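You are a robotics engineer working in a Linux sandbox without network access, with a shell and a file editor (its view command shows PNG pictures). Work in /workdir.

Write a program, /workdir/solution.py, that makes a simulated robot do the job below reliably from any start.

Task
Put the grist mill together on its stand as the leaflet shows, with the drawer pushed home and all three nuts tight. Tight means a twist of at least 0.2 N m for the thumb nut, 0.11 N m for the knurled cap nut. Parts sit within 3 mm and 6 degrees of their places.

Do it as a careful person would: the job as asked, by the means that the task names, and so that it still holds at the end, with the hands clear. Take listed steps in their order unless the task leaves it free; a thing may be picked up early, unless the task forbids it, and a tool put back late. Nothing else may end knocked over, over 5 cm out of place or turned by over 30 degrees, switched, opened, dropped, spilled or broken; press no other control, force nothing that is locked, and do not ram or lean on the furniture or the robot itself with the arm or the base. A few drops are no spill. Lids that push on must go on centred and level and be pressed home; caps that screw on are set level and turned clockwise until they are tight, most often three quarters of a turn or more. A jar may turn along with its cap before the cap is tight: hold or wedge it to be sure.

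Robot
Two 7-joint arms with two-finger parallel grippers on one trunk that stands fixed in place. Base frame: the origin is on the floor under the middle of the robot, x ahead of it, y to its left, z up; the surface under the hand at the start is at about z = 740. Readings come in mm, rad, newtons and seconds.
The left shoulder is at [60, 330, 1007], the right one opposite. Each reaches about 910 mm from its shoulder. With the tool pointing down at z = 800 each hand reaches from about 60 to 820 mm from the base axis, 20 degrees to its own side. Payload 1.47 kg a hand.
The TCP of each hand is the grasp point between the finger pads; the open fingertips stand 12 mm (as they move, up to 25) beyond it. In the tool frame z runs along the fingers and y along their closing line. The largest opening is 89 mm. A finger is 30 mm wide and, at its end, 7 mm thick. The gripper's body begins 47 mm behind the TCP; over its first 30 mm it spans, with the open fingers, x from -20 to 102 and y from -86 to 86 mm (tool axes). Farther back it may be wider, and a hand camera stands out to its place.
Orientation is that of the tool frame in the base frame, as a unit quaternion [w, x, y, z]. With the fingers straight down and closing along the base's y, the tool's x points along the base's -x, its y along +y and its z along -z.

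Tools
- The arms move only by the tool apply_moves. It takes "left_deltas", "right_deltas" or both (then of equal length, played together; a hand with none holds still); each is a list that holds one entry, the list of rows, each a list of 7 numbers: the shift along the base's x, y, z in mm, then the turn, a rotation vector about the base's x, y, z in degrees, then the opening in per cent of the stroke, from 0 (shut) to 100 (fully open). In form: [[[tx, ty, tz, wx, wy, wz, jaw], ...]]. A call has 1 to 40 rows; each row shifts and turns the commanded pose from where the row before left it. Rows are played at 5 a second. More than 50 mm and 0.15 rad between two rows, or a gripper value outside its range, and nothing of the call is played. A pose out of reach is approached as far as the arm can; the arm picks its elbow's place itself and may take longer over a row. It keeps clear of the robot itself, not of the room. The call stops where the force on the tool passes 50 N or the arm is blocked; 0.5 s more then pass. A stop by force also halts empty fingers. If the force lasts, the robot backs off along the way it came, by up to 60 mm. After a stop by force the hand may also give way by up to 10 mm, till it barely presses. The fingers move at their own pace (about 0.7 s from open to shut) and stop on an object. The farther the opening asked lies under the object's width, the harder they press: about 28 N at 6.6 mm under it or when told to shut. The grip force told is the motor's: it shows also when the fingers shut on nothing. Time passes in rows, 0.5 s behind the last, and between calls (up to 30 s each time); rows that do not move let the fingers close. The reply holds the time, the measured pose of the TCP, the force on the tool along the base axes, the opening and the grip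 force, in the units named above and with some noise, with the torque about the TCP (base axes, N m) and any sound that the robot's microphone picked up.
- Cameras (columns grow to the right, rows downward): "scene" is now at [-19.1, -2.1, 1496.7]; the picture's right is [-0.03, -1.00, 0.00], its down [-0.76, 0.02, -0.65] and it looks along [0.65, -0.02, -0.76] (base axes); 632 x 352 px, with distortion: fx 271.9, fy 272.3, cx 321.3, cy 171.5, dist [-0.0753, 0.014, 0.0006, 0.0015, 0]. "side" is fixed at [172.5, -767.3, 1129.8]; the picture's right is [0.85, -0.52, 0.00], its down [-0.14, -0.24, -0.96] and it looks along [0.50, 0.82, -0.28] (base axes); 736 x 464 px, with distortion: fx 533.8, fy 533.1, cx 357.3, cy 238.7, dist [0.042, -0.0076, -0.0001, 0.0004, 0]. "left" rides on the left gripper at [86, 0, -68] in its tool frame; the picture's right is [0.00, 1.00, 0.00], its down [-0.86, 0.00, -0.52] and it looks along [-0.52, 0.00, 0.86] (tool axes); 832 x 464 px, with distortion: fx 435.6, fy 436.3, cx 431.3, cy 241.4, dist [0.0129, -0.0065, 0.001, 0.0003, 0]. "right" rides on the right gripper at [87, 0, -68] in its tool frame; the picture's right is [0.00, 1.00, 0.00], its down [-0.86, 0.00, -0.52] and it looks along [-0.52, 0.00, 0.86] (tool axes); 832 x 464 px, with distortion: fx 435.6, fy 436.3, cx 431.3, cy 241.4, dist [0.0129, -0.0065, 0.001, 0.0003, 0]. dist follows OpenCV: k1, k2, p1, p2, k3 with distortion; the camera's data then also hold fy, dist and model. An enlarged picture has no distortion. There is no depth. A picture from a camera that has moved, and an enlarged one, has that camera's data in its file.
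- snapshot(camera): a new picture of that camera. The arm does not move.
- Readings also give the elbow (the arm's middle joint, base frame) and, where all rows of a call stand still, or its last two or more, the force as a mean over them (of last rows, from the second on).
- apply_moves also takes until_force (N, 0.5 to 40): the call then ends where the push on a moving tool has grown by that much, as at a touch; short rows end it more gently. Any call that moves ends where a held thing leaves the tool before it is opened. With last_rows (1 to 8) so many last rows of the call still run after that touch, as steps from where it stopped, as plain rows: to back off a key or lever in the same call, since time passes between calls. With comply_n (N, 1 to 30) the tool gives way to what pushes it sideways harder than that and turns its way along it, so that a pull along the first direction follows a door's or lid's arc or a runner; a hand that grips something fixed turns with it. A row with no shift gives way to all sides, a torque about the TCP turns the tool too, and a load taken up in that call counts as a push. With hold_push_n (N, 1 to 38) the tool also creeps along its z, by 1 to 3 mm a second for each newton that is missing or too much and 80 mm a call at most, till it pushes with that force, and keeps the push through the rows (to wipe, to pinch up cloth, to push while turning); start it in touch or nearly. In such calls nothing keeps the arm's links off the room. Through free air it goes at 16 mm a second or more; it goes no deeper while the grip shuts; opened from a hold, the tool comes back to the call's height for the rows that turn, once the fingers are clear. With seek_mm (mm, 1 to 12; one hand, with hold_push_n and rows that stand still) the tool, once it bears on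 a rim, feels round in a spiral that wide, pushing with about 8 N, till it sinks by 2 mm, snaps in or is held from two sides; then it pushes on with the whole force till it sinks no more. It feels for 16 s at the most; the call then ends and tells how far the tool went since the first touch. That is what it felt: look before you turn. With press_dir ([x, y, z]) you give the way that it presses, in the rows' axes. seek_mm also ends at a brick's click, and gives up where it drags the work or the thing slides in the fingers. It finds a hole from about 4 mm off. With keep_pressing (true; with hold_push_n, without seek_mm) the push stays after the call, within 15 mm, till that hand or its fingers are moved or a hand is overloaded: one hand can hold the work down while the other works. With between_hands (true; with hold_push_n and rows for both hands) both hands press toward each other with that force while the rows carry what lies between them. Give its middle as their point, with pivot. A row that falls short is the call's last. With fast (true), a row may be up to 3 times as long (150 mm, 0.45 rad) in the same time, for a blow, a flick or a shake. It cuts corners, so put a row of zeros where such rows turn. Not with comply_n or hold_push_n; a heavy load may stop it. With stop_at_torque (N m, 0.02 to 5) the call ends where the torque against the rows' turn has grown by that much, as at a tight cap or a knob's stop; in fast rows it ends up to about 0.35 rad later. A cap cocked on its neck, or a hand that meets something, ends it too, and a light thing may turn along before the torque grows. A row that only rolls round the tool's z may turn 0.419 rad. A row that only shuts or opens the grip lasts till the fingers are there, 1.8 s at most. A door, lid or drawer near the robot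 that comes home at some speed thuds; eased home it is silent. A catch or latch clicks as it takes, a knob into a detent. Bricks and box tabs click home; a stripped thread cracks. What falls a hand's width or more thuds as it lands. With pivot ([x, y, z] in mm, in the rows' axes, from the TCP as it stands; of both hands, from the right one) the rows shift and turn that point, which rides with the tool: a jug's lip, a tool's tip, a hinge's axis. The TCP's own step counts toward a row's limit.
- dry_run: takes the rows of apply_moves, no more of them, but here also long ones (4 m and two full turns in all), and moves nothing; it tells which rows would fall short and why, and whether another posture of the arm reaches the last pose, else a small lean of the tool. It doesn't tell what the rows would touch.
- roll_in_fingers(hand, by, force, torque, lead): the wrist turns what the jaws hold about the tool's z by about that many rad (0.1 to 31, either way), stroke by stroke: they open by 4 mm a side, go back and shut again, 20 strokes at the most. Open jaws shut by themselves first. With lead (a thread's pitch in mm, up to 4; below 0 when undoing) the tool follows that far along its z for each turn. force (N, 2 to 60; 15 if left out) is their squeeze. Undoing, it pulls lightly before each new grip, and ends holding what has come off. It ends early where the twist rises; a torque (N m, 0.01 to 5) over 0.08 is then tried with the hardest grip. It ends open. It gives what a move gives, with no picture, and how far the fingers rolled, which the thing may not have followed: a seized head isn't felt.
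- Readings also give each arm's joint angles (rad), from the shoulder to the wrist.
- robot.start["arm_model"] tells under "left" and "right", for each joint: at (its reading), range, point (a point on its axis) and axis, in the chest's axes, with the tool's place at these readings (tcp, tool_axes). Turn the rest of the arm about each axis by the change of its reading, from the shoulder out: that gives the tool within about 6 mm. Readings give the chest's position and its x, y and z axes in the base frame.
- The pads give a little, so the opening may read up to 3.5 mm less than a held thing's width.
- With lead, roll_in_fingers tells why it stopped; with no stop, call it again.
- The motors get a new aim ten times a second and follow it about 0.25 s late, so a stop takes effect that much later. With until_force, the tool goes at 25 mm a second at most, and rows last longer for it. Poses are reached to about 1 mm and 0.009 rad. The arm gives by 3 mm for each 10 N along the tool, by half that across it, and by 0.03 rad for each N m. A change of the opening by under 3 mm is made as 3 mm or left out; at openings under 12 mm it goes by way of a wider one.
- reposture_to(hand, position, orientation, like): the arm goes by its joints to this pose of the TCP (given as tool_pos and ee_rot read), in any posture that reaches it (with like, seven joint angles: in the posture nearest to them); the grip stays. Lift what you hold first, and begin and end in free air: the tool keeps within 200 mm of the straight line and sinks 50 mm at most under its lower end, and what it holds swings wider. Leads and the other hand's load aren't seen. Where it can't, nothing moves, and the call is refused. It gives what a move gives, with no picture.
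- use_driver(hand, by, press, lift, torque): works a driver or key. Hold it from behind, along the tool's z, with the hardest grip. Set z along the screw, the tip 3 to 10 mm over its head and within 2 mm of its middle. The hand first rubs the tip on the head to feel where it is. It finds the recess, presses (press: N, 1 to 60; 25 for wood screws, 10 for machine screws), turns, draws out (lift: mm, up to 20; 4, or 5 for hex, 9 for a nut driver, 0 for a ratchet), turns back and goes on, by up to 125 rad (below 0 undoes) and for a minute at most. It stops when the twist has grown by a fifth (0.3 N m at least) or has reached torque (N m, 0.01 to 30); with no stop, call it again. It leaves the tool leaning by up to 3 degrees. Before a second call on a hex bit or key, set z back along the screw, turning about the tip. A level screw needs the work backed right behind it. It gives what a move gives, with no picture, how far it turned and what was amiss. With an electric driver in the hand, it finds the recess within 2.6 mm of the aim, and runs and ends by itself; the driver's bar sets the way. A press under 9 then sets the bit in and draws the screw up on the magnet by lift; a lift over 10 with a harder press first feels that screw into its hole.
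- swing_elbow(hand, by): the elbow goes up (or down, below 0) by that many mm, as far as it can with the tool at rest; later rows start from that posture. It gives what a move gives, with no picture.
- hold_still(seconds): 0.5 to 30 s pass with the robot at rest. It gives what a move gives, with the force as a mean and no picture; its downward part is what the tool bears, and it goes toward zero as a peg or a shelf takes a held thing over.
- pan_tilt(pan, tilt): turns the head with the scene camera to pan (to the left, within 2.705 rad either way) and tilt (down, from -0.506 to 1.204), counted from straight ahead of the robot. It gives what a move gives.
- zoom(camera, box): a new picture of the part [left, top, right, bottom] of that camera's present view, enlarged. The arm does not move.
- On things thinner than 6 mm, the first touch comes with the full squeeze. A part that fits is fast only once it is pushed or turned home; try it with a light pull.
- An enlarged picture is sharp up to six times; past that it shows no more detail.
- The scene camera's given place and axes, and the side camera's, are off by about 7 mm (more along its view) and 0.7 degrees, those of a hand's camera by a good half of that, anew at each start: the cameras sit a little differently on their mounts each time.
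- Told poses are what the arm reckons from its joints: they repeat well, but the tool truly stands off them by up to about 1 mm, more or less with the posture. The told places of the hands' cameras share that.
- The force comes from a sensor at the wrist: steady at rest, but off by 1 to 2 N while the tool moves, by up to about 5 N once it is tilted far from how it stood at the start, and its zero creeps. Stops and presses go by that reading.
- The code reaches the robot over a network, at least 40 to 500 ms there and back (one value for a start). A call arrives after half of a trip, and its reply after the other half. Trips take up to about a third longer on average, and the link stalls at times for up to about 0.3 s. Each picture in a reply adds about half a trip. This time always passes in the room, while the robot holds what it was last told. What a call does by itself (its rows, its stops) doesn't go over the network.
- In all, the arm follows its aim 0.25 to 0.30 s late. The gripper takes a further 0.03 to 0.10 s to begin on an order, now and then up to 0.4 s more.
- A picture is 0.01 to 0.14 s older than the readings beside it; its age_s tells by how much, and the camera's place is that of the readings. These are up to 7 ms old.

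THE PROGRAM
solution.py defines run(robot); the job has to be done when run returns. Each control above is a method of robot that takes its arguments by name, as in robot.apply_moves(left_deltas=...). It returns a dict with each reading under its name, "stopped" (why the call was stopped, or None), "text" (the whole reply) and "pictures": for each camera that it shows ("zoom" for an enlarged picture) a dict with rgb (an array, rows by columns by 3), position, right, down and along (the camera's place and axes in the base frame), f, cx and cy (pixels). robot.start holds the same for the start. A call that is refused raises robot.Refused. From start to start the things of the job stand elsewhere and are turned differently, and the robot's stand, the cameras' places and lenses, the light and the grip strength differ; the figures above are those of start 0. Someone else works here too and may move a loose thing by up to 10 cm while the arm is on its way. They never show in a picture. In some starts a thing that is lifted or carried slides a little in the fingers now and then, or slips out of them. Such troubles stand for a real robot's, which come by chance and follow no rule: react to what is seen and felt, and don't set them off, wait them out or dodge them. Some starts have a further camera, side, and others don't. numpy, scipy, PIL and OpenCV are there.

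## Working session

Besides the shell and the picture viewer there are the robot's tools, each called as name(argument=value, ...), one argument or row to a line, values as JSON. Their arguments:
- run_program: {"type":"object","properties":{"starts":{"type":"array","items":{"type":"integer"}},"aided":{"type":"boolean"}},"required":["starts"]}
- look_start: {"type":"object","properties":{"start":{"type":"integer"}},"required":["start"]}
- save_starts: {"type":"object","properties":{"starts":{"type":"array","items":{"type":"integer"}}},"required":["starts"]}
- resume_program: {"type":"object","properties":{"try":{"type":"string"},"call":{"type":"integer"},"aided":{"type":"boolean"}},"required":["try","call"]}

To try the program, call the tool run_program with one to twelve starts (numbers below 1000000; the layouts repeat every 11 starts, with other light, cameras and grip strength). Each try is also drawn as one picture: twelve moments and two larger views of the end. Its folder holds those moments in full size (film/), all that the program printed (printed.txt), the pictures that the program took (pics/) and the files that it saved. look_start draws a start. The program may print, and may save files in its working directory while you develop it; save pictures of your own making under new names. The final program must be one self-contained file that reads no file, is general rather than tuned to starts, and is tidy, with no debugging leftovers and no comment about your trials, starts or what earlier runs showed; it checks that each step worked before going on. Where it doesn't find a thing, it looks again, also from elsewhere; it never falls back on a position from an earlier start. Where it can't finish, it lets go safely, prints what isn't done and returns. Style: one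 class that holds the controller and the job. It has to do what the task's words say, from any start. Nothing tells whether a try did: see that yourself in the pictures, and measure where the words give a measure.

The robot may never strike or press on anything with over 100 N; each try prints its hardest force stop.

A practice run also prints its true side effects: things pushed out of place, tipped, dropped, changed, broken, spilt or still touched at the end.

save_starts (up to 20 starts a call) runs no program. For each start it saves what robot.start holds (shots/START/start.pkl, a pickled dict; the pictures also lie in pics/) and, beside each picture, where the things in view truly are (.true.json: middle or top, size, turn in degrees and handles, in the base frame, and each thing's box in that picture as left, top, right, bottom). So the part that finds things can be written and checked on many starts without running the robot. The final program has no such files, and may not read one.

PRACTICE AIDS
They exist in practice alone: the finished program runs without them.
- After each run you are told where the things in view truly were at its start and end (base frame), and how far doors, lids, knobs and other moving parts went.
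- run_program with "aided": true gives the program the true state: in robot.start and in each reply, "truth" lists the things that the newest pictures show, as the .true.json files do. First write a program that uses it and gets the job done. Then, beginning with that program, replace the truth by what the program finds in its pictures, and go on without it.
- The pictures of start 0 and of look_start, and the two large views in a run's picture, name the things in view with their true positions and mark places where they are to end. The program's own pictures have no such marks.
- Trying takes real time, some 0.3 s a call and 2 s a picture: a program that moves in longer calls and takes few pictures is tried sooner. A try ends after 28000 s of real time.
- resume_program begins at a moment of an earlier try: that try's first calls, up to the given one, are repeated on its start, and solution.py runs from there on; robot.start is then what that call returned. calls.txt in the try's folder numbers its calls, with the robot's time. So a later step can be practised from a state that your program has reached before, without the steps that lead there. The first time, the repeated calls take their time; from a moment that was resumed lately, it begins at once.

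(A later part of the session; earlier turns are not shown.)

```bash
cd /workdir; cat src/f_find.py src/z_run.py
```

```text
# ---------------------------------------------------------------- finding things in pictures from above

CELL = 1.5
PLAN_CORNER, PLAN_SIZE = np.array([50.0, -760.0]), (710, 1020)
OVERHEAD = np.array([0, 0, 1e5])


def uncovered(view):
    """The pixels that none of the view's screens cover."""
    mask = np.zeros(view.image.shape[:2], np.float32)
    mask[6:-6, 6:-6] = 1
    for solid in view.screens:
        corners = np.clip(project(view, skin([solid], 25)), -1e4, 1e4).round().astype(np.int32)
        cv2.fillConvexPoly(mask, cv2.convexHull(corners), 0)
    return cv2.erode(mask, np.ones((5, 5)))


def overlaid(views, layers, height):
    """The mean of the views' layers in each cell of the plane at a height over the table; a layer's last channel is its weight."""
    cells = np.array([[0, CELL, PLAN_CORNER[0]], [CELL, 0, PLAN_CORNER[1]], [0, 0, TABLE + height], [0, 0, 1]])
    total = sum(cv2.warpPerspective(layer, view.lens @ inverse(view.camera)[:3] @ cells, PLAN_SIZE[::-1],
                                    flags=cv2.INTER_LINEAR | cv2.WARP_INVERSE_MAP) for view, layer in zip(views, layers))
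    return total[..., :-1] / (total[..., -1:] + 0.3)


def ground_plan(views):
    """A function of the height over the table: the views' mean edge direction in each cell of that plane."""
    layers = []
    for view in views:
        directions = (slopes(view, 0.7) @ [1, -1j]) * complex(*view.camera[:2, 0]) ** 2
        layers.append(np.float32(np.dstack([directions.real, directions.imag, np.ones(directions.shape)]) * uncovered(view)[..., None]))
    return functools.lru_cache(maxsize=None)(lambda height: overlaid(views, layers, height).view(np.complex64).ravel())


def leftovers(views, frame, bounds, radius, count):
    """Places on a level patch where the views show a thing of about that radius that none of their screens covers."""
    layers = []
    for view in views:
        mask = uncovered(view)
        edges = cv2.GaussianBlur(np.linalg.norm(slopes(view, 0.7), axis=2) * mask, (0, 0), 3)
        layers.append(np.dstack([np.sqrt(edges) * mask, mask]))
    cells = np.insert(PLAN_CORNER + CELL * np.indices(PLAN_SIZE).transpose(1, 2, 0), 2, frame[2, 3], 2)
    inside = distance(moved(frame, [block(*bounds, -1, 1)]), cells) < 0
    busy = np.maximum(overlaid(views, layers, frame[2, 3] + 8 - TABLE)[..., 0] - 0.35, 0) * inside
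    busy = cv2.GaussianBlur(cv2.morphologyEx(busy, cv2.MORPH_OPEN, np.ones((4, 4))), (0, 0), 0.6 * radius / CELL)
    places = []
    while len(places) < count and busy.max() > 0.002:
        places.append(cells[np.unravel_index(busy.argmax(), PLAN_SIZE)])
        busy[np.linalg.norm(cells - places[-1], axis=2) < radius + 12] = 0
    return places


def sightings(plane, model, rest, yaws, count):
    """The likeliest few poses of a model that lies on the table as at rest, turned by one of the yaws."""
    samples = outline(model, carry(inverse(rest), OVERHEAD))
    points, tangents = carry(rest, samples[:, :3]), samples[:, 3:] @ rest[:3, :3].T
    shown = (np.abs(tangents[:, 2]) < 0.8) & ~hidden(moved(rest, model.solids), points, OVERHEAD)
    points, tangents = points[shown], tangents[shown, 0] + 1j * tangents[shown, 1]
    busy = (np.abs(plane(2 * round(points[:, 2].min() / 2) + 4)) > 0.25).reshape(PLAN_SIZE).astype(np.uint8)
    busy = cv2.morphologyEx(cv2.morphologyEx(busy, cv2.MORPH_OPEN, np.ones((2, 2))), cv2.MORPH_CLOSE, np.ones((45, 45)))
    lattice = np.zeros(PLAN_SIZE, bool)
    stride = 1 if len(yaws) == 1 else 2
    lattice[75:-75:stride, 75:-75:stride] = True
    cells = np.flatnonzero(lattice & (busy > 0))
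    scores = np.zeros((len(yaws), len(cells)), np.float32)
    for row, yaw in zip(scores, yaws):
        offsets = np.round(carry(turn(yaw), points)[:, :2] / CELL).astype(int) @ [PLAN_SIZE[1], 1]
        expected = -np.exp(-2j * (np.angle(tangents) + math.radians(yaw))).astype(np.complex64)
        for offset, height, direction in zip(offsets, 2 * np.round(points[:, 2] / 2), expected):
            row += (plane(height).take(cells + offset, mode="clip") * direction).real
    places = PLAN_CORNER + CELL * np.stack(np.unravel_index(cells, PLAN_SIZE), 1)
    poses = []
    for _ in range(count if len(cells) else 0):
        row, column = np.unravel_index(scores.argmax(), scores.shape)
        poses.append(upright(*places[column], TABLE, yaws[row]) @ rest)
        alike = np.abs(wrap(np.array(yaws) - yaws[row])) < 45
        scores[np.ix_(alike, np.hypot(*(places - places[column]).T) < 12)] = -np.inf
    return poses


def wrong_tint(view, model, pose):
    """From 0 to 1, how far a thing's colour is from the model's, which is warmer or cooler than the table."""
    under, table = sample(view.image, project(view, carry(pose, skin(model.solids, 4)))), view.image[::8, ::8]
    warmth = np.median(under[:, 0] - under[:, 2]) - np.median(table[..., 0] - table[..., 2])
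    return np.clip((0.1 - warmth) * model.tint / 0.15, 0, 1)


def confirm(views, model, pose):
    """A pose on the table as the views together give it, and how well they bear it out."""
    found = refine(views, model, pose, [2, 2, 0, 0, 0, 4], shift(*pose[:3, 3]), (3.5, 2, 1.5))
    if found.score:
        found.score -= 0.25 * np.mean([wrong_tint(match.view, model, found.pose) for match in found.matches])
    return found


def locate(view, part, reach, yaws):
    """A part's fit to one picture, slid level by up to reach and turned about the vertical by one of the yaws."""
    middle = shift(*(part.pose[:3, 3] if standing(part.pose) else extent(part.kind, part.pose)[0]))
    start = search([view], part.kind, [middle @ turn(yaw) @ inverse(middle) @ part.pose for yaw in yaws], reach)[0]
    return refine([view], part.kind, start, [3, 3, 0, 0, 0, 3 * (part.kind.period > 0 or not standing(part.pose))], middle)


def still_there(views, part):
    found = confirm(views, part.kind, part.pose)
    return found.score > 0.4 and np.linalg.norm((found.pose - part.pose)[:3, 3]) < 3


def attitudes(kind, floor):
    """For each way in which a part can rest on the floor, that pose about its middle and the yaws that give it all its looks."""
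    middle, radius = extent(kind, np.eye(4))
    stride = min(15, round(240 / radius))
    return [(lying(kind, rest @ shift(*-middle), floor),
             range(0, 360 if abs(rest[2, 2]) < 0.99 else kind.period if kind.period > 60 else 1, stride))
            for rest in [np.eye(4)] + kind.rests]


def jiggle(views, kind, pose):
    """A part's pose in any attitude near the given one."""
    middle = shift(*extent(kind, np.eye(4))[0])
    for angle in (24, 12, 12, 6):
        spins = [spin(angle * axis) for axis in np.vstack([np.zeros(3), np.eye(3), -np.eye(3)])]
        pose = search(views, kind, [shift(z=-4) @ pose @ middle @ one @ inverse(middle) for one in spins], 5, 8)[0]
    return refine(views, kind, pose, [3, 3, 3, 5, 5, 5], pose @ middle, (3, 2, 1.5, 1, 0.7))


def pin_down(views, kind, point):
    """How a part lies near a point: at rest on the level of that point, or propped on something."""
    (middle, radius), floor, fits = extent(kind, np.eye(4)), point[2], []
    for rest, yaws in attitudes(kind, floor):
        poses = [upright(*point[:2], 0, yaw) @ rest for yaw in yaws]
        for pose in search(views, kind, poses, 12 + radius / 3)[:3]:
            fit = refine(views, kind, pose, [3, 3, 0.3, 0.1, 0.1, 5], shift(*carry(pose, middle)), (3, 2, 1.5, 1, 0.7))
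            fit.pose, fit.evidence = lying(kind, fit.pose, floor), 1.2 * fit.evidence
            fits.append(fit)
        for pose in search(views, kind, poses, 12 + radius / 3, 42)[:3]:
            fit = jiggle(views, kind, pose)
            if carry(fit.pose, kind.hull)[:, 2].min() > floor - 3:
                fits.append(fit)
    for fit in fits:
        fit.evidence *= 1 - 0.5 * np.mean([wrong_tint(view, kind, fit.pose) for view in views])
        fit.pose = max(fit.pose @ symmetries(kind), key=lambda pose: round(pose[2, 2], 6))
    return max(fits, key=lambda fit: fit.evidence)


def depth_into(a, b):
    """How deep two parts lie in one another; below zero where they are apart."""
    return -min(distance(solids_of([p]), carry(q.pose, q.kind.hull)).min() for p, q in ((a, b), (b, a)))


def overlap(a, b):
    (middle, radius), (other, more) = extent(a.kind, a.pose), extent(b.kind, b.pose)
    return np.linalg.norm(middle - other) < radius + more and (depth_into(a, b) > 1 or np.hypot(*(middle - other)[:2]) < 12)


def likeliest(candidates, wanted):
    """The candidates that together explain the most, with no more of a kind than are wanted and no two in one place."""
    candidates = [one for one in candidates if one.score > SEEN]
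    if not candidates:
        return []
    rules = [([one.kind is kind for one in candidates], wanted.count(kind)) for kind in wanted]
    rules += [([one in pair for one in candidates], 1) for pair in itertools.combinations(candidates, 2) if overlap(*pair)]
    rows, limits = zip(*rules)
    chosen = milp([SEEN - one.score for one in candidates], integrality=1, bounds=(0, 1),
                  constraints=(np.array(rows, float), 0, limits)).x
    return [one for one, share in zip(candidates, chosen) if share > 0.5]


def find_rack(views):
    poses = sightings(ground_plan(views), RACK, np.eye(4), range(0, 360, 3), 4)
    return max((confirm(views, RACK, pose) for pose in poses), key=lambda found: found.score)


def find_parts(views, rack, wanted):
    """Those of the wanted kinds that stand upright on the table or in the rack."""
    plane, candidates = ground_plan(views), []
    for kind in dict.fromkeys(wanted):
        yaws = range(0, kind.period, 4) if kind.period > 60 else [0]
        poses = [pose for pose in sightings(plane, kind, np.eye(4), yaws, 8) if not overlap(rack, Record(kind=kind, pose=pose))]
        poses += [rack.pose @ slot for other, slot in RACK_SLOTS if other is kind]
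        candidates += [confirm(views, kind, pose) for pose in poses]
    return likeliest(candidates, wanted)


def run(robot):
    Mill(robot).assemble()
```

```bash
cd /workdir; cat src/g_mill.py
```

```text
# ---------------------------------------------------------------- the robot and the job

LEANS = (0, -10, 10, -20, 20, -30, 30, -37, -42, 35, -48, 39, -55, 43, -60, -64)
ATTEMPTS = 6
EASY = 12
STAND_VIEWS = ((90, -31, 330), (135, 0, 155), (180, -31, 260), (225, 0, 155), (270, -15, 300), (315, 0, 155), (20, 10, 170))
SURVEY = ((400, 100), (400, 300), (570, 200), (750, 300), (750, 100))
TALLEST = 150
SURROUNDINGS = [block(*sides, -STAND_HEIGHT, TALLEST - STAND_HEIGHT) for s in BOTH
                for sides in ((s * 130, s * 500, -700, 700), (-500, 500, s * 135, s * 700))]


class Mill:
    def __init__(self, robot):
        self.robot = robot
        self.readings = robot.start
        self.arms = {hand: arm_from(robot.start["arm_model"][hand], robot.start) for hand in SIDES}
        self.rest_at({hand: self.joints(hand) for hand in SIDES})
        self.lenses = {hand: Record(size=np.array(picture["rgb"].shape[1::-1]), f=picture["f"],
                                    centre=np.array([picture["cx"], picture["cy"]]))
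                       for hand, picture in robot.start["pictures"].items() if hand in SIDES}
        self.mounts = {hand: np.eye(4) for hand in SIDES}
        self.offsets = {hand: np.zeros(3) for hand in SIDES}
        self.aims = {hand: self.tool(hand) for hand in SIDES}
        self.havens = dict(self.aims)
        self.jaws = {hand: FULL_OPENING for hand in SIDES}
        self.held = {hand: None for hand in SIDES}
        # Till the stand shows where the side wall is, the wall is taken to be right beside the left elbow.
        self.stand = upright(650, robot.start["left_elbow"][1] + 135 - WALL, TABLE + STAND_HEIGHT)
        self.fixtures = [layer(TALLEST)]
        self.rack = None
        self.loose = []
        self.fitted = {}
        self.ready = {}

    # ------------------------------------------------------------ readings and motion

    def call(self, control, **arguments):
        reply = getattr(self.robot, control)(**arguments)
        if "left_tool_pos" in reply:
            self.readings = reply
        return reply

    def tool(self, hand):
        w, x, y, z = self.readings[hand + "_ee_rot"]
        pose = shift(*(self.readings[hand + "_tool_pos"] + self.offsets[hand]))
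        pose[:3, :3] = Rotation.from_quat([x, y, z, w]).as_matrix()
        return pose

    def joints(self, hand):
        return np.array(self.readings[hand + "_joint angles"], float)

    def opening(self, hand):
        return self.readings[hand + "_gripper_width"]

    def force(self, hand):
        return np.array(self.readings[hand + "_ft_force"], float)

    def play(self, hand, rows, **options):
        """Play rows of shifts and turns with the jaws as last set; returns why the call stopped, if it did."""
        jaw = 100 * self.jaws[hand] / FULL_OPENING
        rows = [[*map(float, row), jaw] for row in rows]
        return self.call("apply_moves", **{hand + "_deltas": [rows]}, **options)["stopped"]

    def move(self, hand, target, stride=20.0, **options):
        """Go straight to a pose; returns why the hand stopped short of it, if it did."""
        start = self.aims[hand]
        way = np.r_[target[:3, 3] - start[:3, 3], rotation_between(start, target)]
        count = min(40, math.ceil(max(np.linalg.norm(way[:3]) / stride, np.linalg.norm(way[3:]) / 7, 1)))
        stopped = self.play(hand, [way / count] * count, **options)
        tool = self.tool(hand)
        if not stopped:
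            self.aims[hand] = target
        elif "on the row's line" in stopped and np.linalg.norm(way[:3]) > 1:
            part = way * ((tool[:3, 3] - start[:3, 3]) @ way[:3]) / (way[:3] @ way[:3])
            self.aims[hand] = shift(*(start[:3, 3] + part[:3])) @ spin(part[3:]) @ shift(*-start[:3, 3]) @ start
        else:
            self.aims[hand] = tool
        self.feel_load(hand, stopped)
        return stopped

    def feel_load(self, hand, stopped):
        """Make sure that what the hand should hold is still between its fingers."""
        if self.held[hand] and stopped and "leave" in stopped:
            self.call("hold_still", seconds=1.0)
        if self.held[hand] and self.opening(hand) < 1.5:
            self.held[hand] = None
            raise Trouble("the part slipped out of the fingers")

    def rise(self, hand, height, **options):
        return self.move(hand, shift(z=height) @ self.aims[hand], **options)

    def set_jaws(self, hand, width):
        self.jaws[hand] = float(np.clip(width, 0, FULL_OPENING))
        self.play(hand, [np.zeros(6)])

    def parts(self, without=None):
        return [part for part in self.loose + list(self.fitted.values()) if part is not without]

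    def solids(self, parts):
        return moved(self.stand, STAND.solids + FURNITURE) + self.fixtures + solids_of(parts)

    def room(self, parts, more=()):
        return terrain(self.solids(parts) + list(more), self.stand[1, 3] + WALL)

    def route(self, hand, goal):
        """Postures by way of which the arm gets to the goal with the most room for the least travel."""
        arm, start, load = self.arms[hand], self.joints(hand), self.held[hand]
        room = self.room(self.parts(), [layer(30)])
        points = hand_points(*[min(FULL_OPENING, round(self.opening(hand)))] * 2)
        if load:
            points = np.vstack([points, np.insert(skin(moved(load.in_hand, load.kind.solids), 8), 3, 1, 1)])

        def cost(a, b, leaving=False):
            ends = forward(arm, [a, b])[0]
            length = np.linalg.norm(ends[0, :3, 3] - ends[1, :3, 3]) + 90 * np.abs(a - b).max()
            path = np.linspace(a, b, int(length / 18) + 3)[1:-1]
            gaps = np.minimum(hand_clearance(room, forward(arm, path)[0], points), arm_clearance(room, arm, path))
            if leaving:
                gaps[np.logical_and.accumulate(gaps < 2)] = 2
            return 100 + length + np.interp(gaps, (-1, *MARGINS), (1e5, 1e4, 900, 400, 150, 50, 10, 0)).sum()

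        def lifted(joints):
            tool = forward(arm, joints)[0][0]
            inward = (arm.points[0] - tool[:3, 3]) * [1, 1, 0]
            poses = np.array([shift(*(share * inward)) @ shift(z=up) @ tool for share, up in (
                (0, 50), (0, 120), (0, 200), (0.15, 40), (0.15, 150), (0.3, 240))])
            found, reached = solve(arm, poses, [joints] * len(poses))
            return list(found[reached & (np.abs(found[:, 6]) < 3)])

        direct = cost(start, goal)
        if direct < 1000:
            return [goal]
        firsts = [(0, [])] + [(cost(start, via, True), [via]) for via in lifted(start)]
        lasts = [(0, [])] + [(cost(via, goal), [via]) for via in lifted(goal)]
        total, vias = min(((a + b + cost((first or [start])[0], (last or [goal])[0]), first + last)
                           for a, first in firsts for b, last in lasts), key=lambda way: way[0])
        if total > 3e4:
            raise Trouble("there is no clear way for the arm")
        return vias + [goal]

    def reposture(self, hand, joints, splits=2):
        tool = forward(self.arms[hand], joints)[0][0]
        x, y, z, w = Rotation.from_matrix(tool[:3, :3]).as_quat().tolist()
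        try:
            stopped = self.call("reposture_to", hand=hand, position=(tool[:3, 3] - self.offsets[hand]).tolist(),
                                orientation=[w, x, y, z], like=joints.tolist())["stopped"]
        except self.robot.Refused as refusal:
            if not splits:
                raise Trouble(f"the arm can't go there ({refusal})") from refusal
            self.reposture(hand, (self.joints(hand) + joints) / 2, splits - 1)
            return self.reposture(hand, joints, splits - 1)
        self.aims[hand] = self.tool(hand) if stopped else tool
        self.havens[hand] = shift(z=20 * bool(stopped)) @ self.aims[hand]
        self.feel_load(hand, stopped)
        if stopped:
            raise Trouble(stopped)

    def travel(self, hand, goal):
        arm = self.arms[hand]
        try:
            for joints in self.route(hand, goal):
                self.reposture(hand, joints)
        except Trouble as trouble:
            if isinstance(trouble.__cause__, self.robot.Refused):
                arm.keep_out += moved(shift(*forward(arm, goal)[1][0, 5]), [block(-1, 1, -1, 1, -1, 1)])
            raise

    def rest_at(self, rests):
        """Set the postures in which the arms wait; each arm keeps clear of the other's, and of the trunk."""
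        self.rests = rests
        for hand, other in OTHER.items():
            self.arms[hand].keep_out = TRUNK + arm_solids(self.arms[other], rests[other])

    def park(self, hand):
        if np.abs(self.joints(hand) - self.rests[hand]).max() > 0.3:
            self.travel(hand, self.rests[hand])

    def take_turn(self, hand):
        """Send the other arm out of the way."""
        self.park(OTHER[hand])

    # ------------------------------------------------------------ planning

    def best_stance(self, hands, room, tools, points, lift, extra=0):
        """Of some hands and tool poses, those with the most room and the easiest reach from that far above."""
        best = Record(cost=np.inf)
        for hand in hands:
            costs, joints = stances(room, self.arms[hand], tools, points, lift)
            index = (costs + extra).argmin()
            if costs[index] < best.cost:
                best = Record(cost=costs[index], hand=hand, index=index, tool=tools[index], joints=joints[index])
        return best

    def plan(self, room, part, offered, goals_for, lift):
        """The best hand and grip to carry a part to one of the goals that a hold allows, which it enters from that far above."""
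        kind, turns, best = part.kind, symmetries(part.kind), Record(cost=np.inf, part=part)
        hover, entry = lift_for(room, part), 0 if standing(part.pose) else 20
        for lean, width in itertools.product(LEANS, dict.fromkeys(grip.width for grip in offered)):
            base = abs(lean) / 12 + (lean > 0)
            holds = [(grip, grip_pose(grip, lean)) for grip in offered if grip.width == width and base < best.cost]
            holds = [(grip, hold) for grip, hold in holds if can_pinch(kind, grip, hold, entry)]
            points = hand_points(opening_for(width), width)
            swept = np.vstack([points, points - [0, 0, entry, 0]]) if entry else points
            for hand in SIDES if holds else ():
                pick_costs, picks = stances(room, self.arms[hand], np.array([part.pose @ turns @ hold for _, hold in holds]), swept, hover)
                costs = base + pick_costs.min(1) + [2 * (not grip.fits) for grip, _ in holds]
                ways = [(costs[k] + extra, k, goal) for k in np.flatnonzero(costs < best.cost)
                        for extra, goal in goals_for(holds[k][1], points) if costs[k] + extra < best.cost]
                if not ways:
                    continue
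                put_costs, puts = stances(room, self.arms[hand], np.array([goal @ holds[k][1] for _, k, goal in ways]), points, lift)
                totals = put_costs + [way[0] for way in ways]
                if totals.min() < best.cost:
                    _, k, goal = ways[totals.argmin()]
                    (grip, hold), pick = holds[k], pick_costs[k].argmin()
                    best = Record(cost=totals.min(), hand=hand, part=part, grip=grip, hold=hold, lean=lean, hover=hover, entry=entry,
                                  joints=picks[k, pick], turn=turns[pick], put=puts[totals.argmin()], goal=goal)
        return best

    # ------------------------------------------------------------ looking

    def look(self, hand, point=None, radius=None):
        """A picture from a hand's camera, enlarged round a point if one is given."""
        self.call("hold_still", seconds=0.5)
        if point is None:
            picture = self.call("snapshot", camera=hand)["pictures"][hand]
        else:
            lens = self.lenses[hand]
            *across, depth = carry(inverse(self.tool(hand) @ CAMERA_IN_TOOL @ self.mounts[hand]), point)
            half = lens.size * np.clip(lens.f * radius / depth / lens.size[1], 1 / 12, 0.498)
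            middle = np.clip(lens.centre + lens.f * np.array(across) / depth, half, lens.size - half)
            box = np.r_[middle - half, middle + half].astype(int).tolist()
            picture = self.call("zoom", camera=hand, box=box)["pictures"]["zoom"]
        view, gap = view_of(picture), self.opening(hand)
        view.tool = view.camera @ inverse(CAMERA_IN_TOOL)
        view.tool[:3, 3] = self.tool(hand)[:3, 3]
        view.camera = view.tool @ CAMERA_IN_TOOL @ self.mounts[hand]
        view.screens = moved(view.tool, [block(-16, 16, s * (gap / 2 - 0.5), s * (gap / 2 + 14), -50,
                                               fingertip(gap) + 1) for s in BOTH])
        return view

    def face(self, hands, tools):
        """Bring a camera to the easiest of some viewpoints; returns its hand, or None if none gets there."""
        points = hand_points(*[min(FULL_OPENING, round(max(map(self.opening, hands))))] * 2)
        stance = self.best_stance(hands, self.room(self.parts()), np.array(tools), points, 0)
        if np.isfinite(stance.cost):
            self.take_turn(stance.hand)
            self.travel(stance.hand, stance.joints)
            return stance.hand

    def look_down(self, hand, x, y):
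        """A picture from high over a place on the table, or None if the arm can't get there."""
        if self.face([hand], [viewpoint([x, y, TABLE], 180, -31, reach) for reach in (430, 390)]):
            return self.look(hand)

    def look_round(self, point, radius):
        """Enlarged pictures of a place from high above it on three sides."""
        near = "left" if point[1] > self.stand[1, 3] else "right"
        views = []
        for slants in ([(0, -25), (0, -40)], *[[(s * 22, -back) for back in (-10, 5, 20, 32)] for s in BOTH]):
            tools = [shift(*point) @ spin([*slant, 0]) @ viewpoint(np.zeros(3), 180, -31, reach)
                     for slant in slants for reach in (360, 420)]
            hand = self.face([near], tools) or self.face([OTHER[near]], tools)
            if hand:
                views.append(self.look(hand, point, radius))
        return views

    def find_stand(self):
        for hand, x, y in (("right", 630, -130), ("right", 560, -220), ("right", 720, -180), ("left", 630, 130), ("left", 700, 60)):
            views = [view for view in [self.look_down(hand, x, y)] if view]
            poses = sightings(ground_plan(views), STAND, shift(z=STAND_HEIGHT), range(-30, 31, 3), 3) if views else []
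            for found in (confirm(views, STAND, pose) for pose in poses):
                if found.score > 0.42:
                    self.stand = found.pose
                    self.fixtures = moved(self.stand, SURROUNDINGS)
                    self.rest_at({hand: postures(self.arms[hand], shift(300, side * 360, 1100) @ hand_down(180, -20))[0][0]
                                  for hand, side in SIDES.items()})
                    return
        raise Trouble("the stand isn't found")

    def calibrate(self):
        """Find how each camera sits on its hand, and where the stand is, from views of the stand from all sides."""
        sights = []
        for index, hand in enumerate(SIDES):
            self.set_jaws(hand, 0)
            for yaw, lean, reach in STAND_VIEWS:
                middle = carry(self.stand, [0, 0, 20])
                if self.face([hand], [viewpoint(middle, SIDES[hand] * (yaw + more), lean, reach) for more in (0, 20, -20, 40, -40)]):
                    view = self.look(hand, middle, 125)
                    start = search([view], STAND, [self.stand], 14)[0]
                    found = refine([view], STAND, start, [5, 5, 8, 1, 1, 2], reaches=(5, 3, 2, 1.2, 0.7, 0.5))
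                    if found.score > 0.45:
                        sights.append((index, found.matches[0]))
        if min(sum(index == sight[0] for sight in sights) for index in (0, 1)) < 3:
            raise Trouble("the stand isn't seen well enough")

        def stand(values):
            return self.stand @ upright(values[0], values[1], 0, values[2])

        def residuals(values):
            hands = values[3:].reshape(2, 9)
            return np.concatenate([misfit(match, stand(values), shift(*hands[k, 6:]) @ match.view.camera @ nudge(hands[k, :6]))
                                   for k, match in sights])

        values, weights = np.zeros(21), np.concatenate([match.weights for _, match in sights]) / 10
        for scale in (10, 1.5, 0.5):
            values = least_squares(residuals, values, weights, scale, [20, 20, 5] + 2 * [4, 4, 8, 0.5, 0.5, 0.5, 1, 1, 1.5])
        self.stand = stand(values)
        for hand, found in zip(SIDES, values[3:].reshape(2, 9)):
            self.mounts[hand], self.offsets[hand] = nudge(found[:6]), found[6:]
            self.aims[hand] = shift(*found[6:]) @ self.aims[hand]
```

```bash
cd /workdir; sed -n 1,300p src/h_job.py
```

```text
    def pending(self):
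        return [step for step in LEAFLET if step.name not in self.fitted]

    def missing(self):
        """The kinds of the parts that aren't fitted and whose places aren't known."""
        kinds = [step.kind for step in self.pending()]
        for part in self.loose:
            kinds.remove(part.kind)
        return kinds

    def examine(self, point):
        """Look closely for the missing parts near a point on which they might lie."""
        radius = max(extent(kind, np.eye(4))[1] for kind in self.missing())
        views = self.look_round(point + [0, 0, 15], 1.3 * radius + 30)
        for view in views:
            view.screens += self.solids(self.parts())
        while views and self.missing():
            found = max((pin_down(views, kind, point) for kind in dict.fromkeys(self.missing())), key=lambda fit: fit.evidence)
            if found.score < 0.55 or any(depth_into(found, part) > 3 for part in self.parts()):
                return
            self.loose.append(Record(kind=found.kind, pose=found.pose))
            for view in views:
                view.screens += solids_of([found])

    def hunt(self, views):
        """Examine what the views show besides the known things, and the next seat, till no part is missing."""
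        radius, count = min(extent(kind, np.eye(4))[1] for kind in self.missing()), 5 + len(self.missing())
        for view in views:
            view.screens += solids_of(self.parts()) + self.fixtures + moved(self.stand, STAND_POSTS)
        on_stand = leftovers(views, self.stand, (-50, 50, -78, 78), radius, 2)
        for view in views:
            view.screens += moved(self.stand, STAND.solids)
        on_table = leftovers(views, shift(z=-STAND_HEIGHT) @ self.stand, (-405, 395, -600, WALL - 10), radius, count)
        for point in on_table[:1] + [(self.stand @ self.pending()[0].seat)[:3, 3]] + on_stand[:1] + on_table[1:] + on_stand[1:]:
            if self.missing():
                self.examine(point)

    def survey(self, offset=0):
        """Look over the whole table, and find the parts that are still to be fitted."""
        views = []
        for hand, side in SIDES.items():
            self.set_jaws(hand, FULL_OPENING)
            views += [self.look_down(hand, x + offset, self.stand[1, 3] + side * y) for x, y in SURVEY]
        views = [view for view in views if view]
        for view in views:
            view.screens += moved(self.stand, FURNITURE)
        masked = [Record(**{**vars(view), "screens": view.screens + moved(self.stand, STAND.solids) + solids_of(self.fitted.values())})
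                  for view in views]
        if self.rack:
            self.loose = [part for part in self.loose if still_there(masked, part)]
        else:
            self.rack = find_rack(masked)
            self.fixtures = solids_of([self.rack])
            self.loose = find_parts(masked, self.rack, self.missing())
        self.ready = {}
        if self.missing():
            self.hunt(views)

    def inspect(self, hand, part, reach=7):
        """Fit a part that should lie at about its pose, in an enlarged picture."""
        middle, radius = extent(part.kind, part.pose)
        view, period = self.look(hand, middle, radius + reach + 3), part.kind.period if standing(part.pose) else 360
        view.screens += self.solids(self.parts(part))
        return locate(view, part, reach, (0, -4, 4) if period == 360 else wrap(np.arange(0, period, 6), period) if period else (0,))

    def check_load(self, hand, view):
        """Find how the held part sits in the fingers now."""
        load = self.held[hand]
        pose, frame = view.tool @ load.in_hand, view.tool.copy()
        frame[:3, 3] = (pose @ load.grip.frame)[:3, 3]
        still = refine([view], load.kind, pose, [0.15, 0.3, 0.15, 0.3, 0.3, 0.5], frame)
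        slid = refine([view], load.kind, pose, [3, 0.3, 3, 0.3, 5, 0.5], frame, (4, 2.5, 1.5, 1, 0.6, 0.4))
        found = slid if slid.score > still.score + 0.1 else still
        if found.score < SEEN:
            raise Trouble("the part has shifted in the fingers")
        load.in_hand = clamped(inverse(view.tool) @ found.pose, load.grip)

    def take_aim(self, hand, goal):
        """The goal on the stand as it lies in the same picture as the held part."""
        view, load = self.look(hand), self.held[hand]
        view.screens += solids_of(self.fitted.values())
        self.check_load(hand, view)
        view.screens += moved(view.tool @ load.in_hand, load.kind.solids)
        stand = refine([view], STAND, self.stand, [1, 1, 0, 0, 0, 0.1])
        return stand.pose @ inverse(self.stand) @ goal if stand.score > 0.4 else goal

    # ------------------------------------------------------------ handling

    def take_stance(self, stance, width, alone=True):
        """Bring a stance's hand to its posture with the jaws so wide, and return the hand."""
        if np.isinf(stance.cost):
            raise Trouble("no hand gets there")
        if alone:
            self.take_turn(stance.hand)
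        self.set_jaws(stance.hand, width)
        self.travel(stance.hand, stance.joints)
        return stance.hand

    def reach_in(self, hand, pose):
        if self.move(hand, pose, until_force=6):
            raise Trouble("something is in the way of the fingers")

    def approach(self, planner):
        """Hover over a part and look at it closely, planning anew until it lies as the plan takes it to."""
        for _ in range(4):
            plan = planner()
            if np.isinf(plan.cost):
                raise Trouble("there is no way to carry the part")
            hand, part = self.take_stance(plan, opening_for(plan.grip.width)), plan.part
            part.pose = part.pose @ plan.turn
            seen = self.inspect(hand, part)
            if seen.score < 0.45:
                self.loose.remove(part)
                raise Trouble("the part isn't where it was")
            change, part.pose = inverse(part.pose) @ seen.pose, seen.pose
            if np.linalg.norm(change[:3, 3]) < 3 and np.linalg.norm(rotation_between(np.eye(4), change)) < 4:
                return plan
        raise Trouble("the part doesn't stay in its place")

    def fetch(self, planner):
        """Pick up a part by the planner's plan, and return that plan."""
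        plan = self.approach(planner)
        hand, part, grip = plan.hand, plan.part, plan.grip
        entry = part.pose @ plan.hold @ shift(z=-plan.entry)
        self.move(hand, shift(z=plan.hover - 10) @ entry)
        self.reach_in(hand, entry)
        if plan.entry:
            self.reach_in(hand, part.pose @ plan.hold)
        self.set_jaws(hand, 0)
        self.loose.remove(part)
        if not max(1.5, grip.width - 4) < self.opening(hand) < grip.width + 2.5:
            raise Trouble("the fingers have missed the part")
        view = self.look(hand)
        gripped = locate(view, part, 3, (0,))
        in_hand = inverse(view.tool) @ gripped.pose if gripped.score > SEEN else inverse(plan.hold)
        self.held[hand] = Record(kind=part.kind, in_hand=clamped(in_hand, grip), grip=grip)
        if self.rise(hand, plan.hover, until_force=12):
            self.held[hand] = None
            raise Trouble("the part is caught")
        return plan

    def bring(self, hand, pose, **options):
        """Move the held part straight to a pose."""
        return self.move(hand, pose @ inverse(self.held[hand].in_hand), **options)

    def load_pose(self, hand):
        return self.tool(hand) @ self.held[hand].in_hand

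    def let_go(self, hand, height):
        width, self.held[hand] = self.held[hand].grip.width, None
        self.set_jaws(hand, width + 6)
        self.rise(hand, 12, until_force=8)
        self.set_jaws(hand, width + 14)
        self.rise(hand, height - 12, until_force=8)

    def back_off(self, hand):
        """Go straight back to where the hand last stood in free air."""
        if not self.held[hand]:
            self.set_jaws(hand, max(self.jaws[hand], self.opening(hand) + 8))
        if np.linalg.norm((self.havens[hand] - self.tool(hand))[:3, 3]) > 5:
            self.move(hand, self.havens[hand], until_force=15)

    def free_spots(self, part):
        """Places near a part where it can stand with room round it, each with a cost."""
        room = self.room(self.parts(part), moved(self.stand, [DRAWER_LANE]))
        gaps = cv2.distanceTransform((room.maps[0] == 0).astype(np.uint8), cv2.DIST_L2, 3).ravel()
        middle, radius = extent(part.kind, np.eye(4))
        spots = np.array([(x, y) for x in range(360, 601, 20) for y in range(-440, int(room.wall) - 180, 20)])
        costs = np.hypot(*(spots - part.pose[:2, 3]).T) + 12 * np.maximum(radius + 55 - gaps[map_cells(spots)], 0)
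        for _ in range(8):
            spot, cost = spots[costs.argmin()], costs.min() / 100
            for yaw in range(0, part.kind.period if part.kind.period > 60 else 1, 90):
                yield Record(kind=part.kind, pose=upright(*spot, TABLE, yaw_of(part.pose) + yaw) @ shift(*-middle[:2]), cost=cost)
            costs[np.hypot(*(spots - spot).T) < 90] = np.inf

    def put_down(self, hand, spots=()):
        """Set the held part down at one of some spots, or else at any free one, as nearly upright as the hand can."""
        load, room = self.held[hand], self.room(self.parts())
        points = hand_points(opening_for(load.grip.width), load.grip.width)
        with contextlib.suppress(Trouble):
            self.check_load(hand, self.look(hand))
        hold, anywhere = inverse(load.in_hand), list(self.free_spots(Record(kind=load.kind, pose=self.load_pose(hand))))
        spots = [*spots, *(Record(pose=spot.pose, cost=spot.cost + 15 * bool(spots)) for spot in anywhere)]
        costs, goals = map(np.array, zip(*placings(load.kind, hold, points, spots) or [(np.inf, np.eye(4))]))
        stance = self.best_stance([hand], room, goals @ hold, points, HOVER, costs)
        if np.isinf(stance.cost):
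            raise Trouble("there is no place to put the part down")
        goal = goals[stance.index]
        self.travel(hand, stance.joints)
        self.bring(hand, shift(z=-3) @ goal, until_force=5)
        self.let_go(hand, HOVER)
        if standing(goal):
            self.loose.append(Record(kind=load.kind, pose=lying(load.kind, goal, TABLE)))
        else:
            self.examine(np.r_[extent(load.kind, goal)[0][:2], TABLE])

    def plan_step(self, step, candidates, around):
        """The best plan to bring one of some candidates to a step's seat, with other parts around."""
        if step.kind is DRAWER:
            goal, lift = self.stand @ step.seat @ shift(-48), HOVER
        else:
            goal, lift = shift(z=step.stop) @ self.seat_for(step), step.free + 15 - step.stop
        goals = [(0, goal @ one) for one in symmetries(step.kind) if one[2, 2] > 0]
        plans = [self.plan(self.room([other for other in around if other is not part]), part,
                           [grip for grip in grips_offered(part) if grip.fits and (standing(part.pose) or part.kind in LANKY)],
                           lambda *_: goals, lift) for part in candidates if part.kind is step.kind]
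        return min(plans, key=lambda plan: plan.cost, default=Record(cost=np.inf, part=None))

    def plan_move(self, part, spots):
        """The best plan to set a part down at one of some spots."""
        return self.plan(self.room(self.parts(part)), part, grips_offered(part),
                         lambda hold, points: placings(part.kind, hold, points, spots), HOVER)

    def move_aside(self, part, spots):
        """Carry a part to the best of some spots; returns whether there was a way to."""
        spots, planner = list(spots), functools.lru_cache(maxsize=1)(lambda _: self.plan_move(part, spots))
        if not spots or np.isinf(planner(part.pose.tobytes()).cost):
            return False
        self.put_down(self.fetch(lambda: planner(part.pose.tobytes())).hand, spots)
        return True

    def in_lane(self, part):
        """Whether a part lies where the drawer has yet to pass."""
        return ("drawer" not in self.fitted and part.kind is not DRAWER
                and distance(moved(self.stand, [DRAWER_LANE]), carry(part.pose, part.kind.hull)).min() < 0)

    def make_way(self):
        """Move a part that lies badly, blocks the drawer, or will be hard to reach once the mill has grown; returns whether it did."""
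        built, waiting = list(self.fitted.values()), list(self.loose)
        for step in self.pending():
            part = self.ready.get(step)
            if part not in waiting:
                around = built + [part for part in waiting if not self.in_lane(part)]
                plan = self.plan_step(step, waiting, around)
                part, around = plan.part, [other for other in around if other is not plan.part]
                cost = np.inf if part and self.in_lane(part) else plan.cost
                if cost < EASY:
                    self.ready[step] = part
                elif part and self.move_aside(part, itertools.islice(
                        (spot for spot in self.free_spots(part) if self.plan_step(step, [spot], around).cost < cost - 4), 6)):
                    return True
                elif part and np.isinf(cost) and step is self.pending()[0]:
                    neighbours = [other for other in self.loose if other is not part and depth_into(other, part) > -50]
                    if any(self.move_aside(other, self.free_spots(other)) for other in neighbours):
                        return True
            waiting = [other for other in waiting if other is not part]
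            built.append(Record(kind=step.kind, pose=self.stand @ step.seat))
        return False

    def fetch_for(self, step):
        for _ in range(10):
            if not self.make_way():
                break
        if not any(part.kind is step.kind for part in self.loose):
            raise Trouble("the part isn't found")
        return self.fetch(lambda: self.plan_step(step, self.loose, self.parts()))

    # ------------------------------------------------------------ the drawer

    def slide_in(self, step):
        plan = self.fetch_for(step)
        hand, seat = plan.hand, self.stand @ step.seat
        above = seat @ shift(-104, 0, step.free) @ inverse(self.held[hand].in_hand)
        self.travel(hand, solve(self.arms[hand], above[None], [plan.put])[0][0])
        aim = self.take_aim(hand, seat)
        self.bring(hand, aim @ shift(-104, 0, step.free - 5))
        if self.bring(hand, aim @ shift(-104, 0, 1.2), until_force=6):
            raise Trouble("something lies before the drawer's slot")
        self.bring(hand, aim @ shift(-48, 0, 1.2), until_force=8)
        if (inverse(aim) @ self.load_pose(hand))[0, 3] < -56:
            self.bring(hand, aim @ shift(-104, 0, 1.2), until_force=8)
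            raise Trouble("the drawer doesn't enter its slot")
        self.fitted[step.name] = Record(kind=DRAWER, pose=seat @ shift(-48))
        self.let_go(hand, 50)

    def push_home(self, step):
        """Push the drawer in by its knob with shut fingers."""
        seat, drawer = self.stand @ step.seat, self.fitted[step.name]
        touch = seat @ shift(-82, 0, 14 + fingertip(0))
        tools = np.array([touch @ hand_down(yaw) for yaw in (0, 180)])
        stance = self.best_stance(SIDES, self.room(self.parts()), shift(-58) @ tools, hand_points(0, 0), HOVER)
        hand = self.take_stance(stance, 0)
        self.reach_in(hand, stance.tool)
        for force, stride in ((15, 5), (35, 3)):
            self.move(hand, shift(30) @ tools[stance.index], stride=stride, until_force=force)
            beyond = carry(inverse(touch), self.tool(hand)[:3, 3])[0]
            if beyond > -1:
                break
        self.move(hand, shift(min(beyond, 0) - 15) @ tools[stance.index])
        self.rise(hand, HOVER + 10)
        drawer.pose = seat @ shift(min(beyond, 0))
        if not -1 < beyond < 5:
            raise Trouble("the drawer doesn't go home")

    # ------------------------------------------------------------ parts that go on from above

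    def seat_for(self, step):
        """A part's seat; the rotor's parts take the turn that its hexagons have, with the crank toward the free hand."""
        seat = self.stand @ step.seat
```

```bash
cd /workdir; sed -n 300,500p src/h_job.py
```

```text
        seat = self.stand @ step.seat
        rotor = [part for part in self.fitted.values() if any(part.kind is kind for kind in ROTOR)]
        if step.kind is CRANK:
            seat = seat @ turn(self.parking_yaw() - yaw_of(step.seat))
        if rotor and any(step.kind is kind for kind in ROTOR):
            seat = seat @ turn(wrap(yaw_of(rotor[-1].pose) - yaw_of(self.stand), 60))
        return seat

    def lower(self, hand, step, seat):
        """Lower the held part to its seat, feeling for the hole and for the hexagon where it sticks."""
        def height():
            return self.load_pose(hand)[2, 3] - seat[2, 3] - step.stop

        twists = (0, 0, 5, -10, 15, -20, 25, -30) if any(step.kind is kind for kind in ROTOR[1:]) else (0, 0, 0)
        self.bring(hand, shift(z=step.free + 8) @ seat)
        for twist in twists:
            if twist:
                self.rise(hand, 2.5)
                self.bring(hand, self.aims[hand] @ self.held[hand].in_hand @ turn(twist))
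            self.rise(hand, -height() - step.press, stride=5, until_force=7)
            if height() > 1.5:
                self.play(hand, [np.zeros(6)] * 3, hold_push_n=10, seek_mm=3, press_dir=[0, 0, -1])
                self.aims[hand] = self.tool(hand)
                self.feel_load(hand, None)
            if height() < 1.5:
                return
        raise Trouble("the part doesn't go down to its seat")

    def drop_in(self, step):
        plan = self.fetch_for(step)
        hand, seat = plan.hand, shift(z=-step.stop) @ plan.goal
        self.travel(hand, plan.put)
        self.lower(hand, step, self.take_aim(hand, seat))
        part = Record(kind=step.kind, pose=plan.goal if step.pitch else seat)
        self.let_go(hand, max(30, step.free + 5 - step.stop))
        seen = self.inspect(hand, part, 3)
        if seen.score < SEEN or np.linalg.norm((seen.pose - part.pose)[:3, 3]) > 2.5:
            raise Trouble("the part isn't seen in its seat")
        if any(step.kind is kind for kind in ROTOR):
            part.pose = part.pose @ turn(yaw_of(inverse(part.pose) @ seen.pose))
        self.fitted[step.name] = part

    # ------------------------------------------------------------ the nuts

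    def over_nut(self, step, hand):
        """A stance over a nut. Its tool pose has the fingertips on the knurled rim, as upright as the arm's reach allows."""
        grip, room = step.kind.grips[0], self.room(self.parts(self.fitted[step.name]))
        seats = self.stand @ step.seat @ symmetries(step.kind) @ shift(z=3.5)
        stance = self.best_stance([hand], room, seats @ grip_pose(grip, -8), hand_points(round(grip.width + 14), grip.width), 40)
        if np.isfinite(stance.cost):
            leans = np.arange(0, 3, 0.4)
            tools = np.array([seats[stance.index] @ grip_pose(grip, -lean) for lean in leans])
            joints, reached = solve(self.arms[hand], tools, [stance.joints] * len(tools))
            costs = np.where(reached, 1.5 * leans + 20 * np.maximum(0.7 - joints[:, 3], 0) - joints[:, 3], np.inf)
            stance.hover, stance.tool = shift(z=40) @ stance.tool, tools[costs.argmin()]
            stance.cost += costs.min()
        return stance

    def screw_down(self, step, hands, alone=True):
        nut = self.fitted[step.name]
        stance = min((self.over_nut(step, hand) for hand in hands), key=lambda stance: stance.cost)
        hand = self.take_stance(stance, step.kind.grips[0].width + 14, alone)
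        for _ in range(10):
            self.reach_in(hand, rolled_as(stance.tool, self.aims[hand]))
            stopped = self.call("roll_in_fingers", hand=hand, by=14, force=15, torque=step.torque, lead=step.pitch)["stopped"]
            self.aims[hand], self.jaws[hand] = self.tool(hand), self.opening(hand)
            self.havens[hand] = rolled_as(stance.hover, self.aims[hand])
            if stopped and "rose to the torque" in stopped:
                break
        else:
            raise Trouble("the nut doesn't get tight")
        self.back_off(hand)
        nut.pose = self.stand @ step.seat
        seen = self.inspect(hand, nut, 6)
        if seen.score < SEEN or np.linalg.norm((seen.pose - nut.pose)[:3, 3]) > 2:
            raise Trouble("the nut isn't down on its seat")

    def tighten_nut(self, step):
        self.screw_down(step, SIDES)

    def free_hand(self):
        """The hand that is farther from the stand, and holds the crank while the other turns the cap."""
        return "right" if self.stand[1, 3] > 0 else "left"

    def parking_yaw(self):
        return 150 * SIDES[self.free_hand()]

    def find_crank(self, hand):
        """Update the crank's turn from a picture from above."""
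        crank = self.fitted["crank"]
        for yaw in (180, 90, 270):
            if self.face([hand], [viewpoint(crank.pose[:3, 3], yaw + more, -31, 230) for more in (0, 30, -30)]):
                view = self.look(hand, crank.pose[:3, 3], 100)
                view.screens += self.solids(self.parts(crank))
                start = search(view, CRANK, [crank.pose @ turn(angle) for angle in range(0, 360, 3)], 2)
                seen = refine(view, CRANK, start, [1, 1, 0, 0, 4, 3])
                if seen.score > 0.4:
                    crank.pose = crank.pose @ turn(yaw_of(inverse(crank.pose) @ seen.pose))
                    return crank
        raise Trouble("the crank isn't seen")

    def turn_crank(self, step, yaw, tolerance):
        """Turn the rotor by the cap nut, clockwise but for small corrections, till the crank points along yaw."""
        hand = OTHER[self.free_hand()]
        for _ in range(6):
            angle = wrap(yaw - yaw_of(inverse(self.stand) @ self.find_crank(hand).pose) + 160) - 160
            if abs(angle) < tolerance:
                return
            angle, stance, arm = max(angle, -200), self.over_nut(step, hand), self.arms[hand]
            if np.isfinite(stance.cost):
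                stance.joints[6] = math.radians(angle / 2) * (arm.axes[6] @ arm.tool[:3, 2])
            self.take_stance(stance, 36)
            self.reach_in(hand, rolled_as(stance.tool, self.aims[hand]))
            self.set_jaws(hand, 0)
            for _ in range(2):
                self.move(hand, self.aims[hand] @ turn(-angle / 2), stop_at_torque=0.15)
            self.havens[hand] = rolled_as(stance.hover, self.aims[hand])
            self.back_off(hand)
        raise Trouble("the crank doesn't come to its place")

    def cage_knob(self, hand):
        """Put level fingers loosely round the crank's knob, so that the rotor can't turn."""
        crank = self.fitted["crank"]
        tools = np.array([crank.pose @ shift(70, 0, 27) @ hand_down(yaw, lean) @ shift(z=-86)
                          for lean in (-85, -80) for yaw in (0, 15, -15, 30, -30)])
        stance = self.best_stance([hand], self.room(self.parts(crank)), tools, hand_points(60, 26), 0)
        self.take_stance(stance, 60)
        self.reach_in(hand, stance.tool @ shift(z=70))
        self.set_jaws(hand, 26)

    def tighten_cap(self, step):
        holder = self.free_hand()
        self.turn_crank(step, self.parking_yaw(), 35)
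        self.cage_knob(holder)
        self.screw_down(step, [OTHER[holder]], alone=False)
        self.set_jaws(holder, 60)
        self.back_off(holder)

    # ------------------------------------------------------------ the job

    def recover(self, attempt):
        """Get both hands clear and empty, and see afresh where everything is."""
        for hand in SIDES:
            self.back_off(hand)
        for hand in SIDES:
            if self.held[hand]:
                self.put_down(hand)
        self.survey(25 * (attempt % 3 - 1))

    def persist(self, name, action):
        """Carry out an action, and after trouble try it afresh."""
        for attempt in range(ATTEMPTS):
            try:
                if attempt:
                    self.recover(attempt)
                return action()
            except Trouble as trouble:
                print(f"{name}: {trouble}")
        raise Trouble(f"giving up on: {name}")

    def actions(self):
        """The job's actions in their order, each with its name."""
        listed = []
        for step in LEAFLET:
            listed.append((f"fit the {step.name}", self.slide_in if step.kind is DRAWER else self.drop_in, step))
            if step.kind is DRAWER:
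                listed.append(("push the drawer home", self.push_home, step))
            elif step.pitch:
                listed.append((f"tighten the {step.name}", self.tighten_cap if step.kind is CAP else self.tighten_nut, step))
        listed.append(("turn the crank to its place", lambda step: self.turn_crank(step, CRANK_YAW, 2), LEAFLET[-1]))
        return [(name, functools.partial(action, step)) for name, action, step in listed]

    def withdraw(self):
        """Leave both hands empty and out of the way."""
        for hand in SIDES:
            with contextlib.suppress(Trouble, self.robot.Refused):
                self.back_off(hand)
                if self.held[hand]:
                    self.put_down(hand)
        for hand in SIDES:
            with contextlib.suppress(Trouble, self.robot.Refused):
                self.park(hand)

    def assemble(self):
        pending = self.actions()
        try:
            self.find_stand()
            self.calibrate()
            self.survey()
            while pending:
                self.persist(*pending[0])
                pending.pop(0)
        except (Trouble, self.robot.Refused) as trouble:
            print(trouble)
        self.withdraw()
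        print("Not done: " + ", ".join(name for name, _ in pending) + "." if pending else "The mill is put together.")
```

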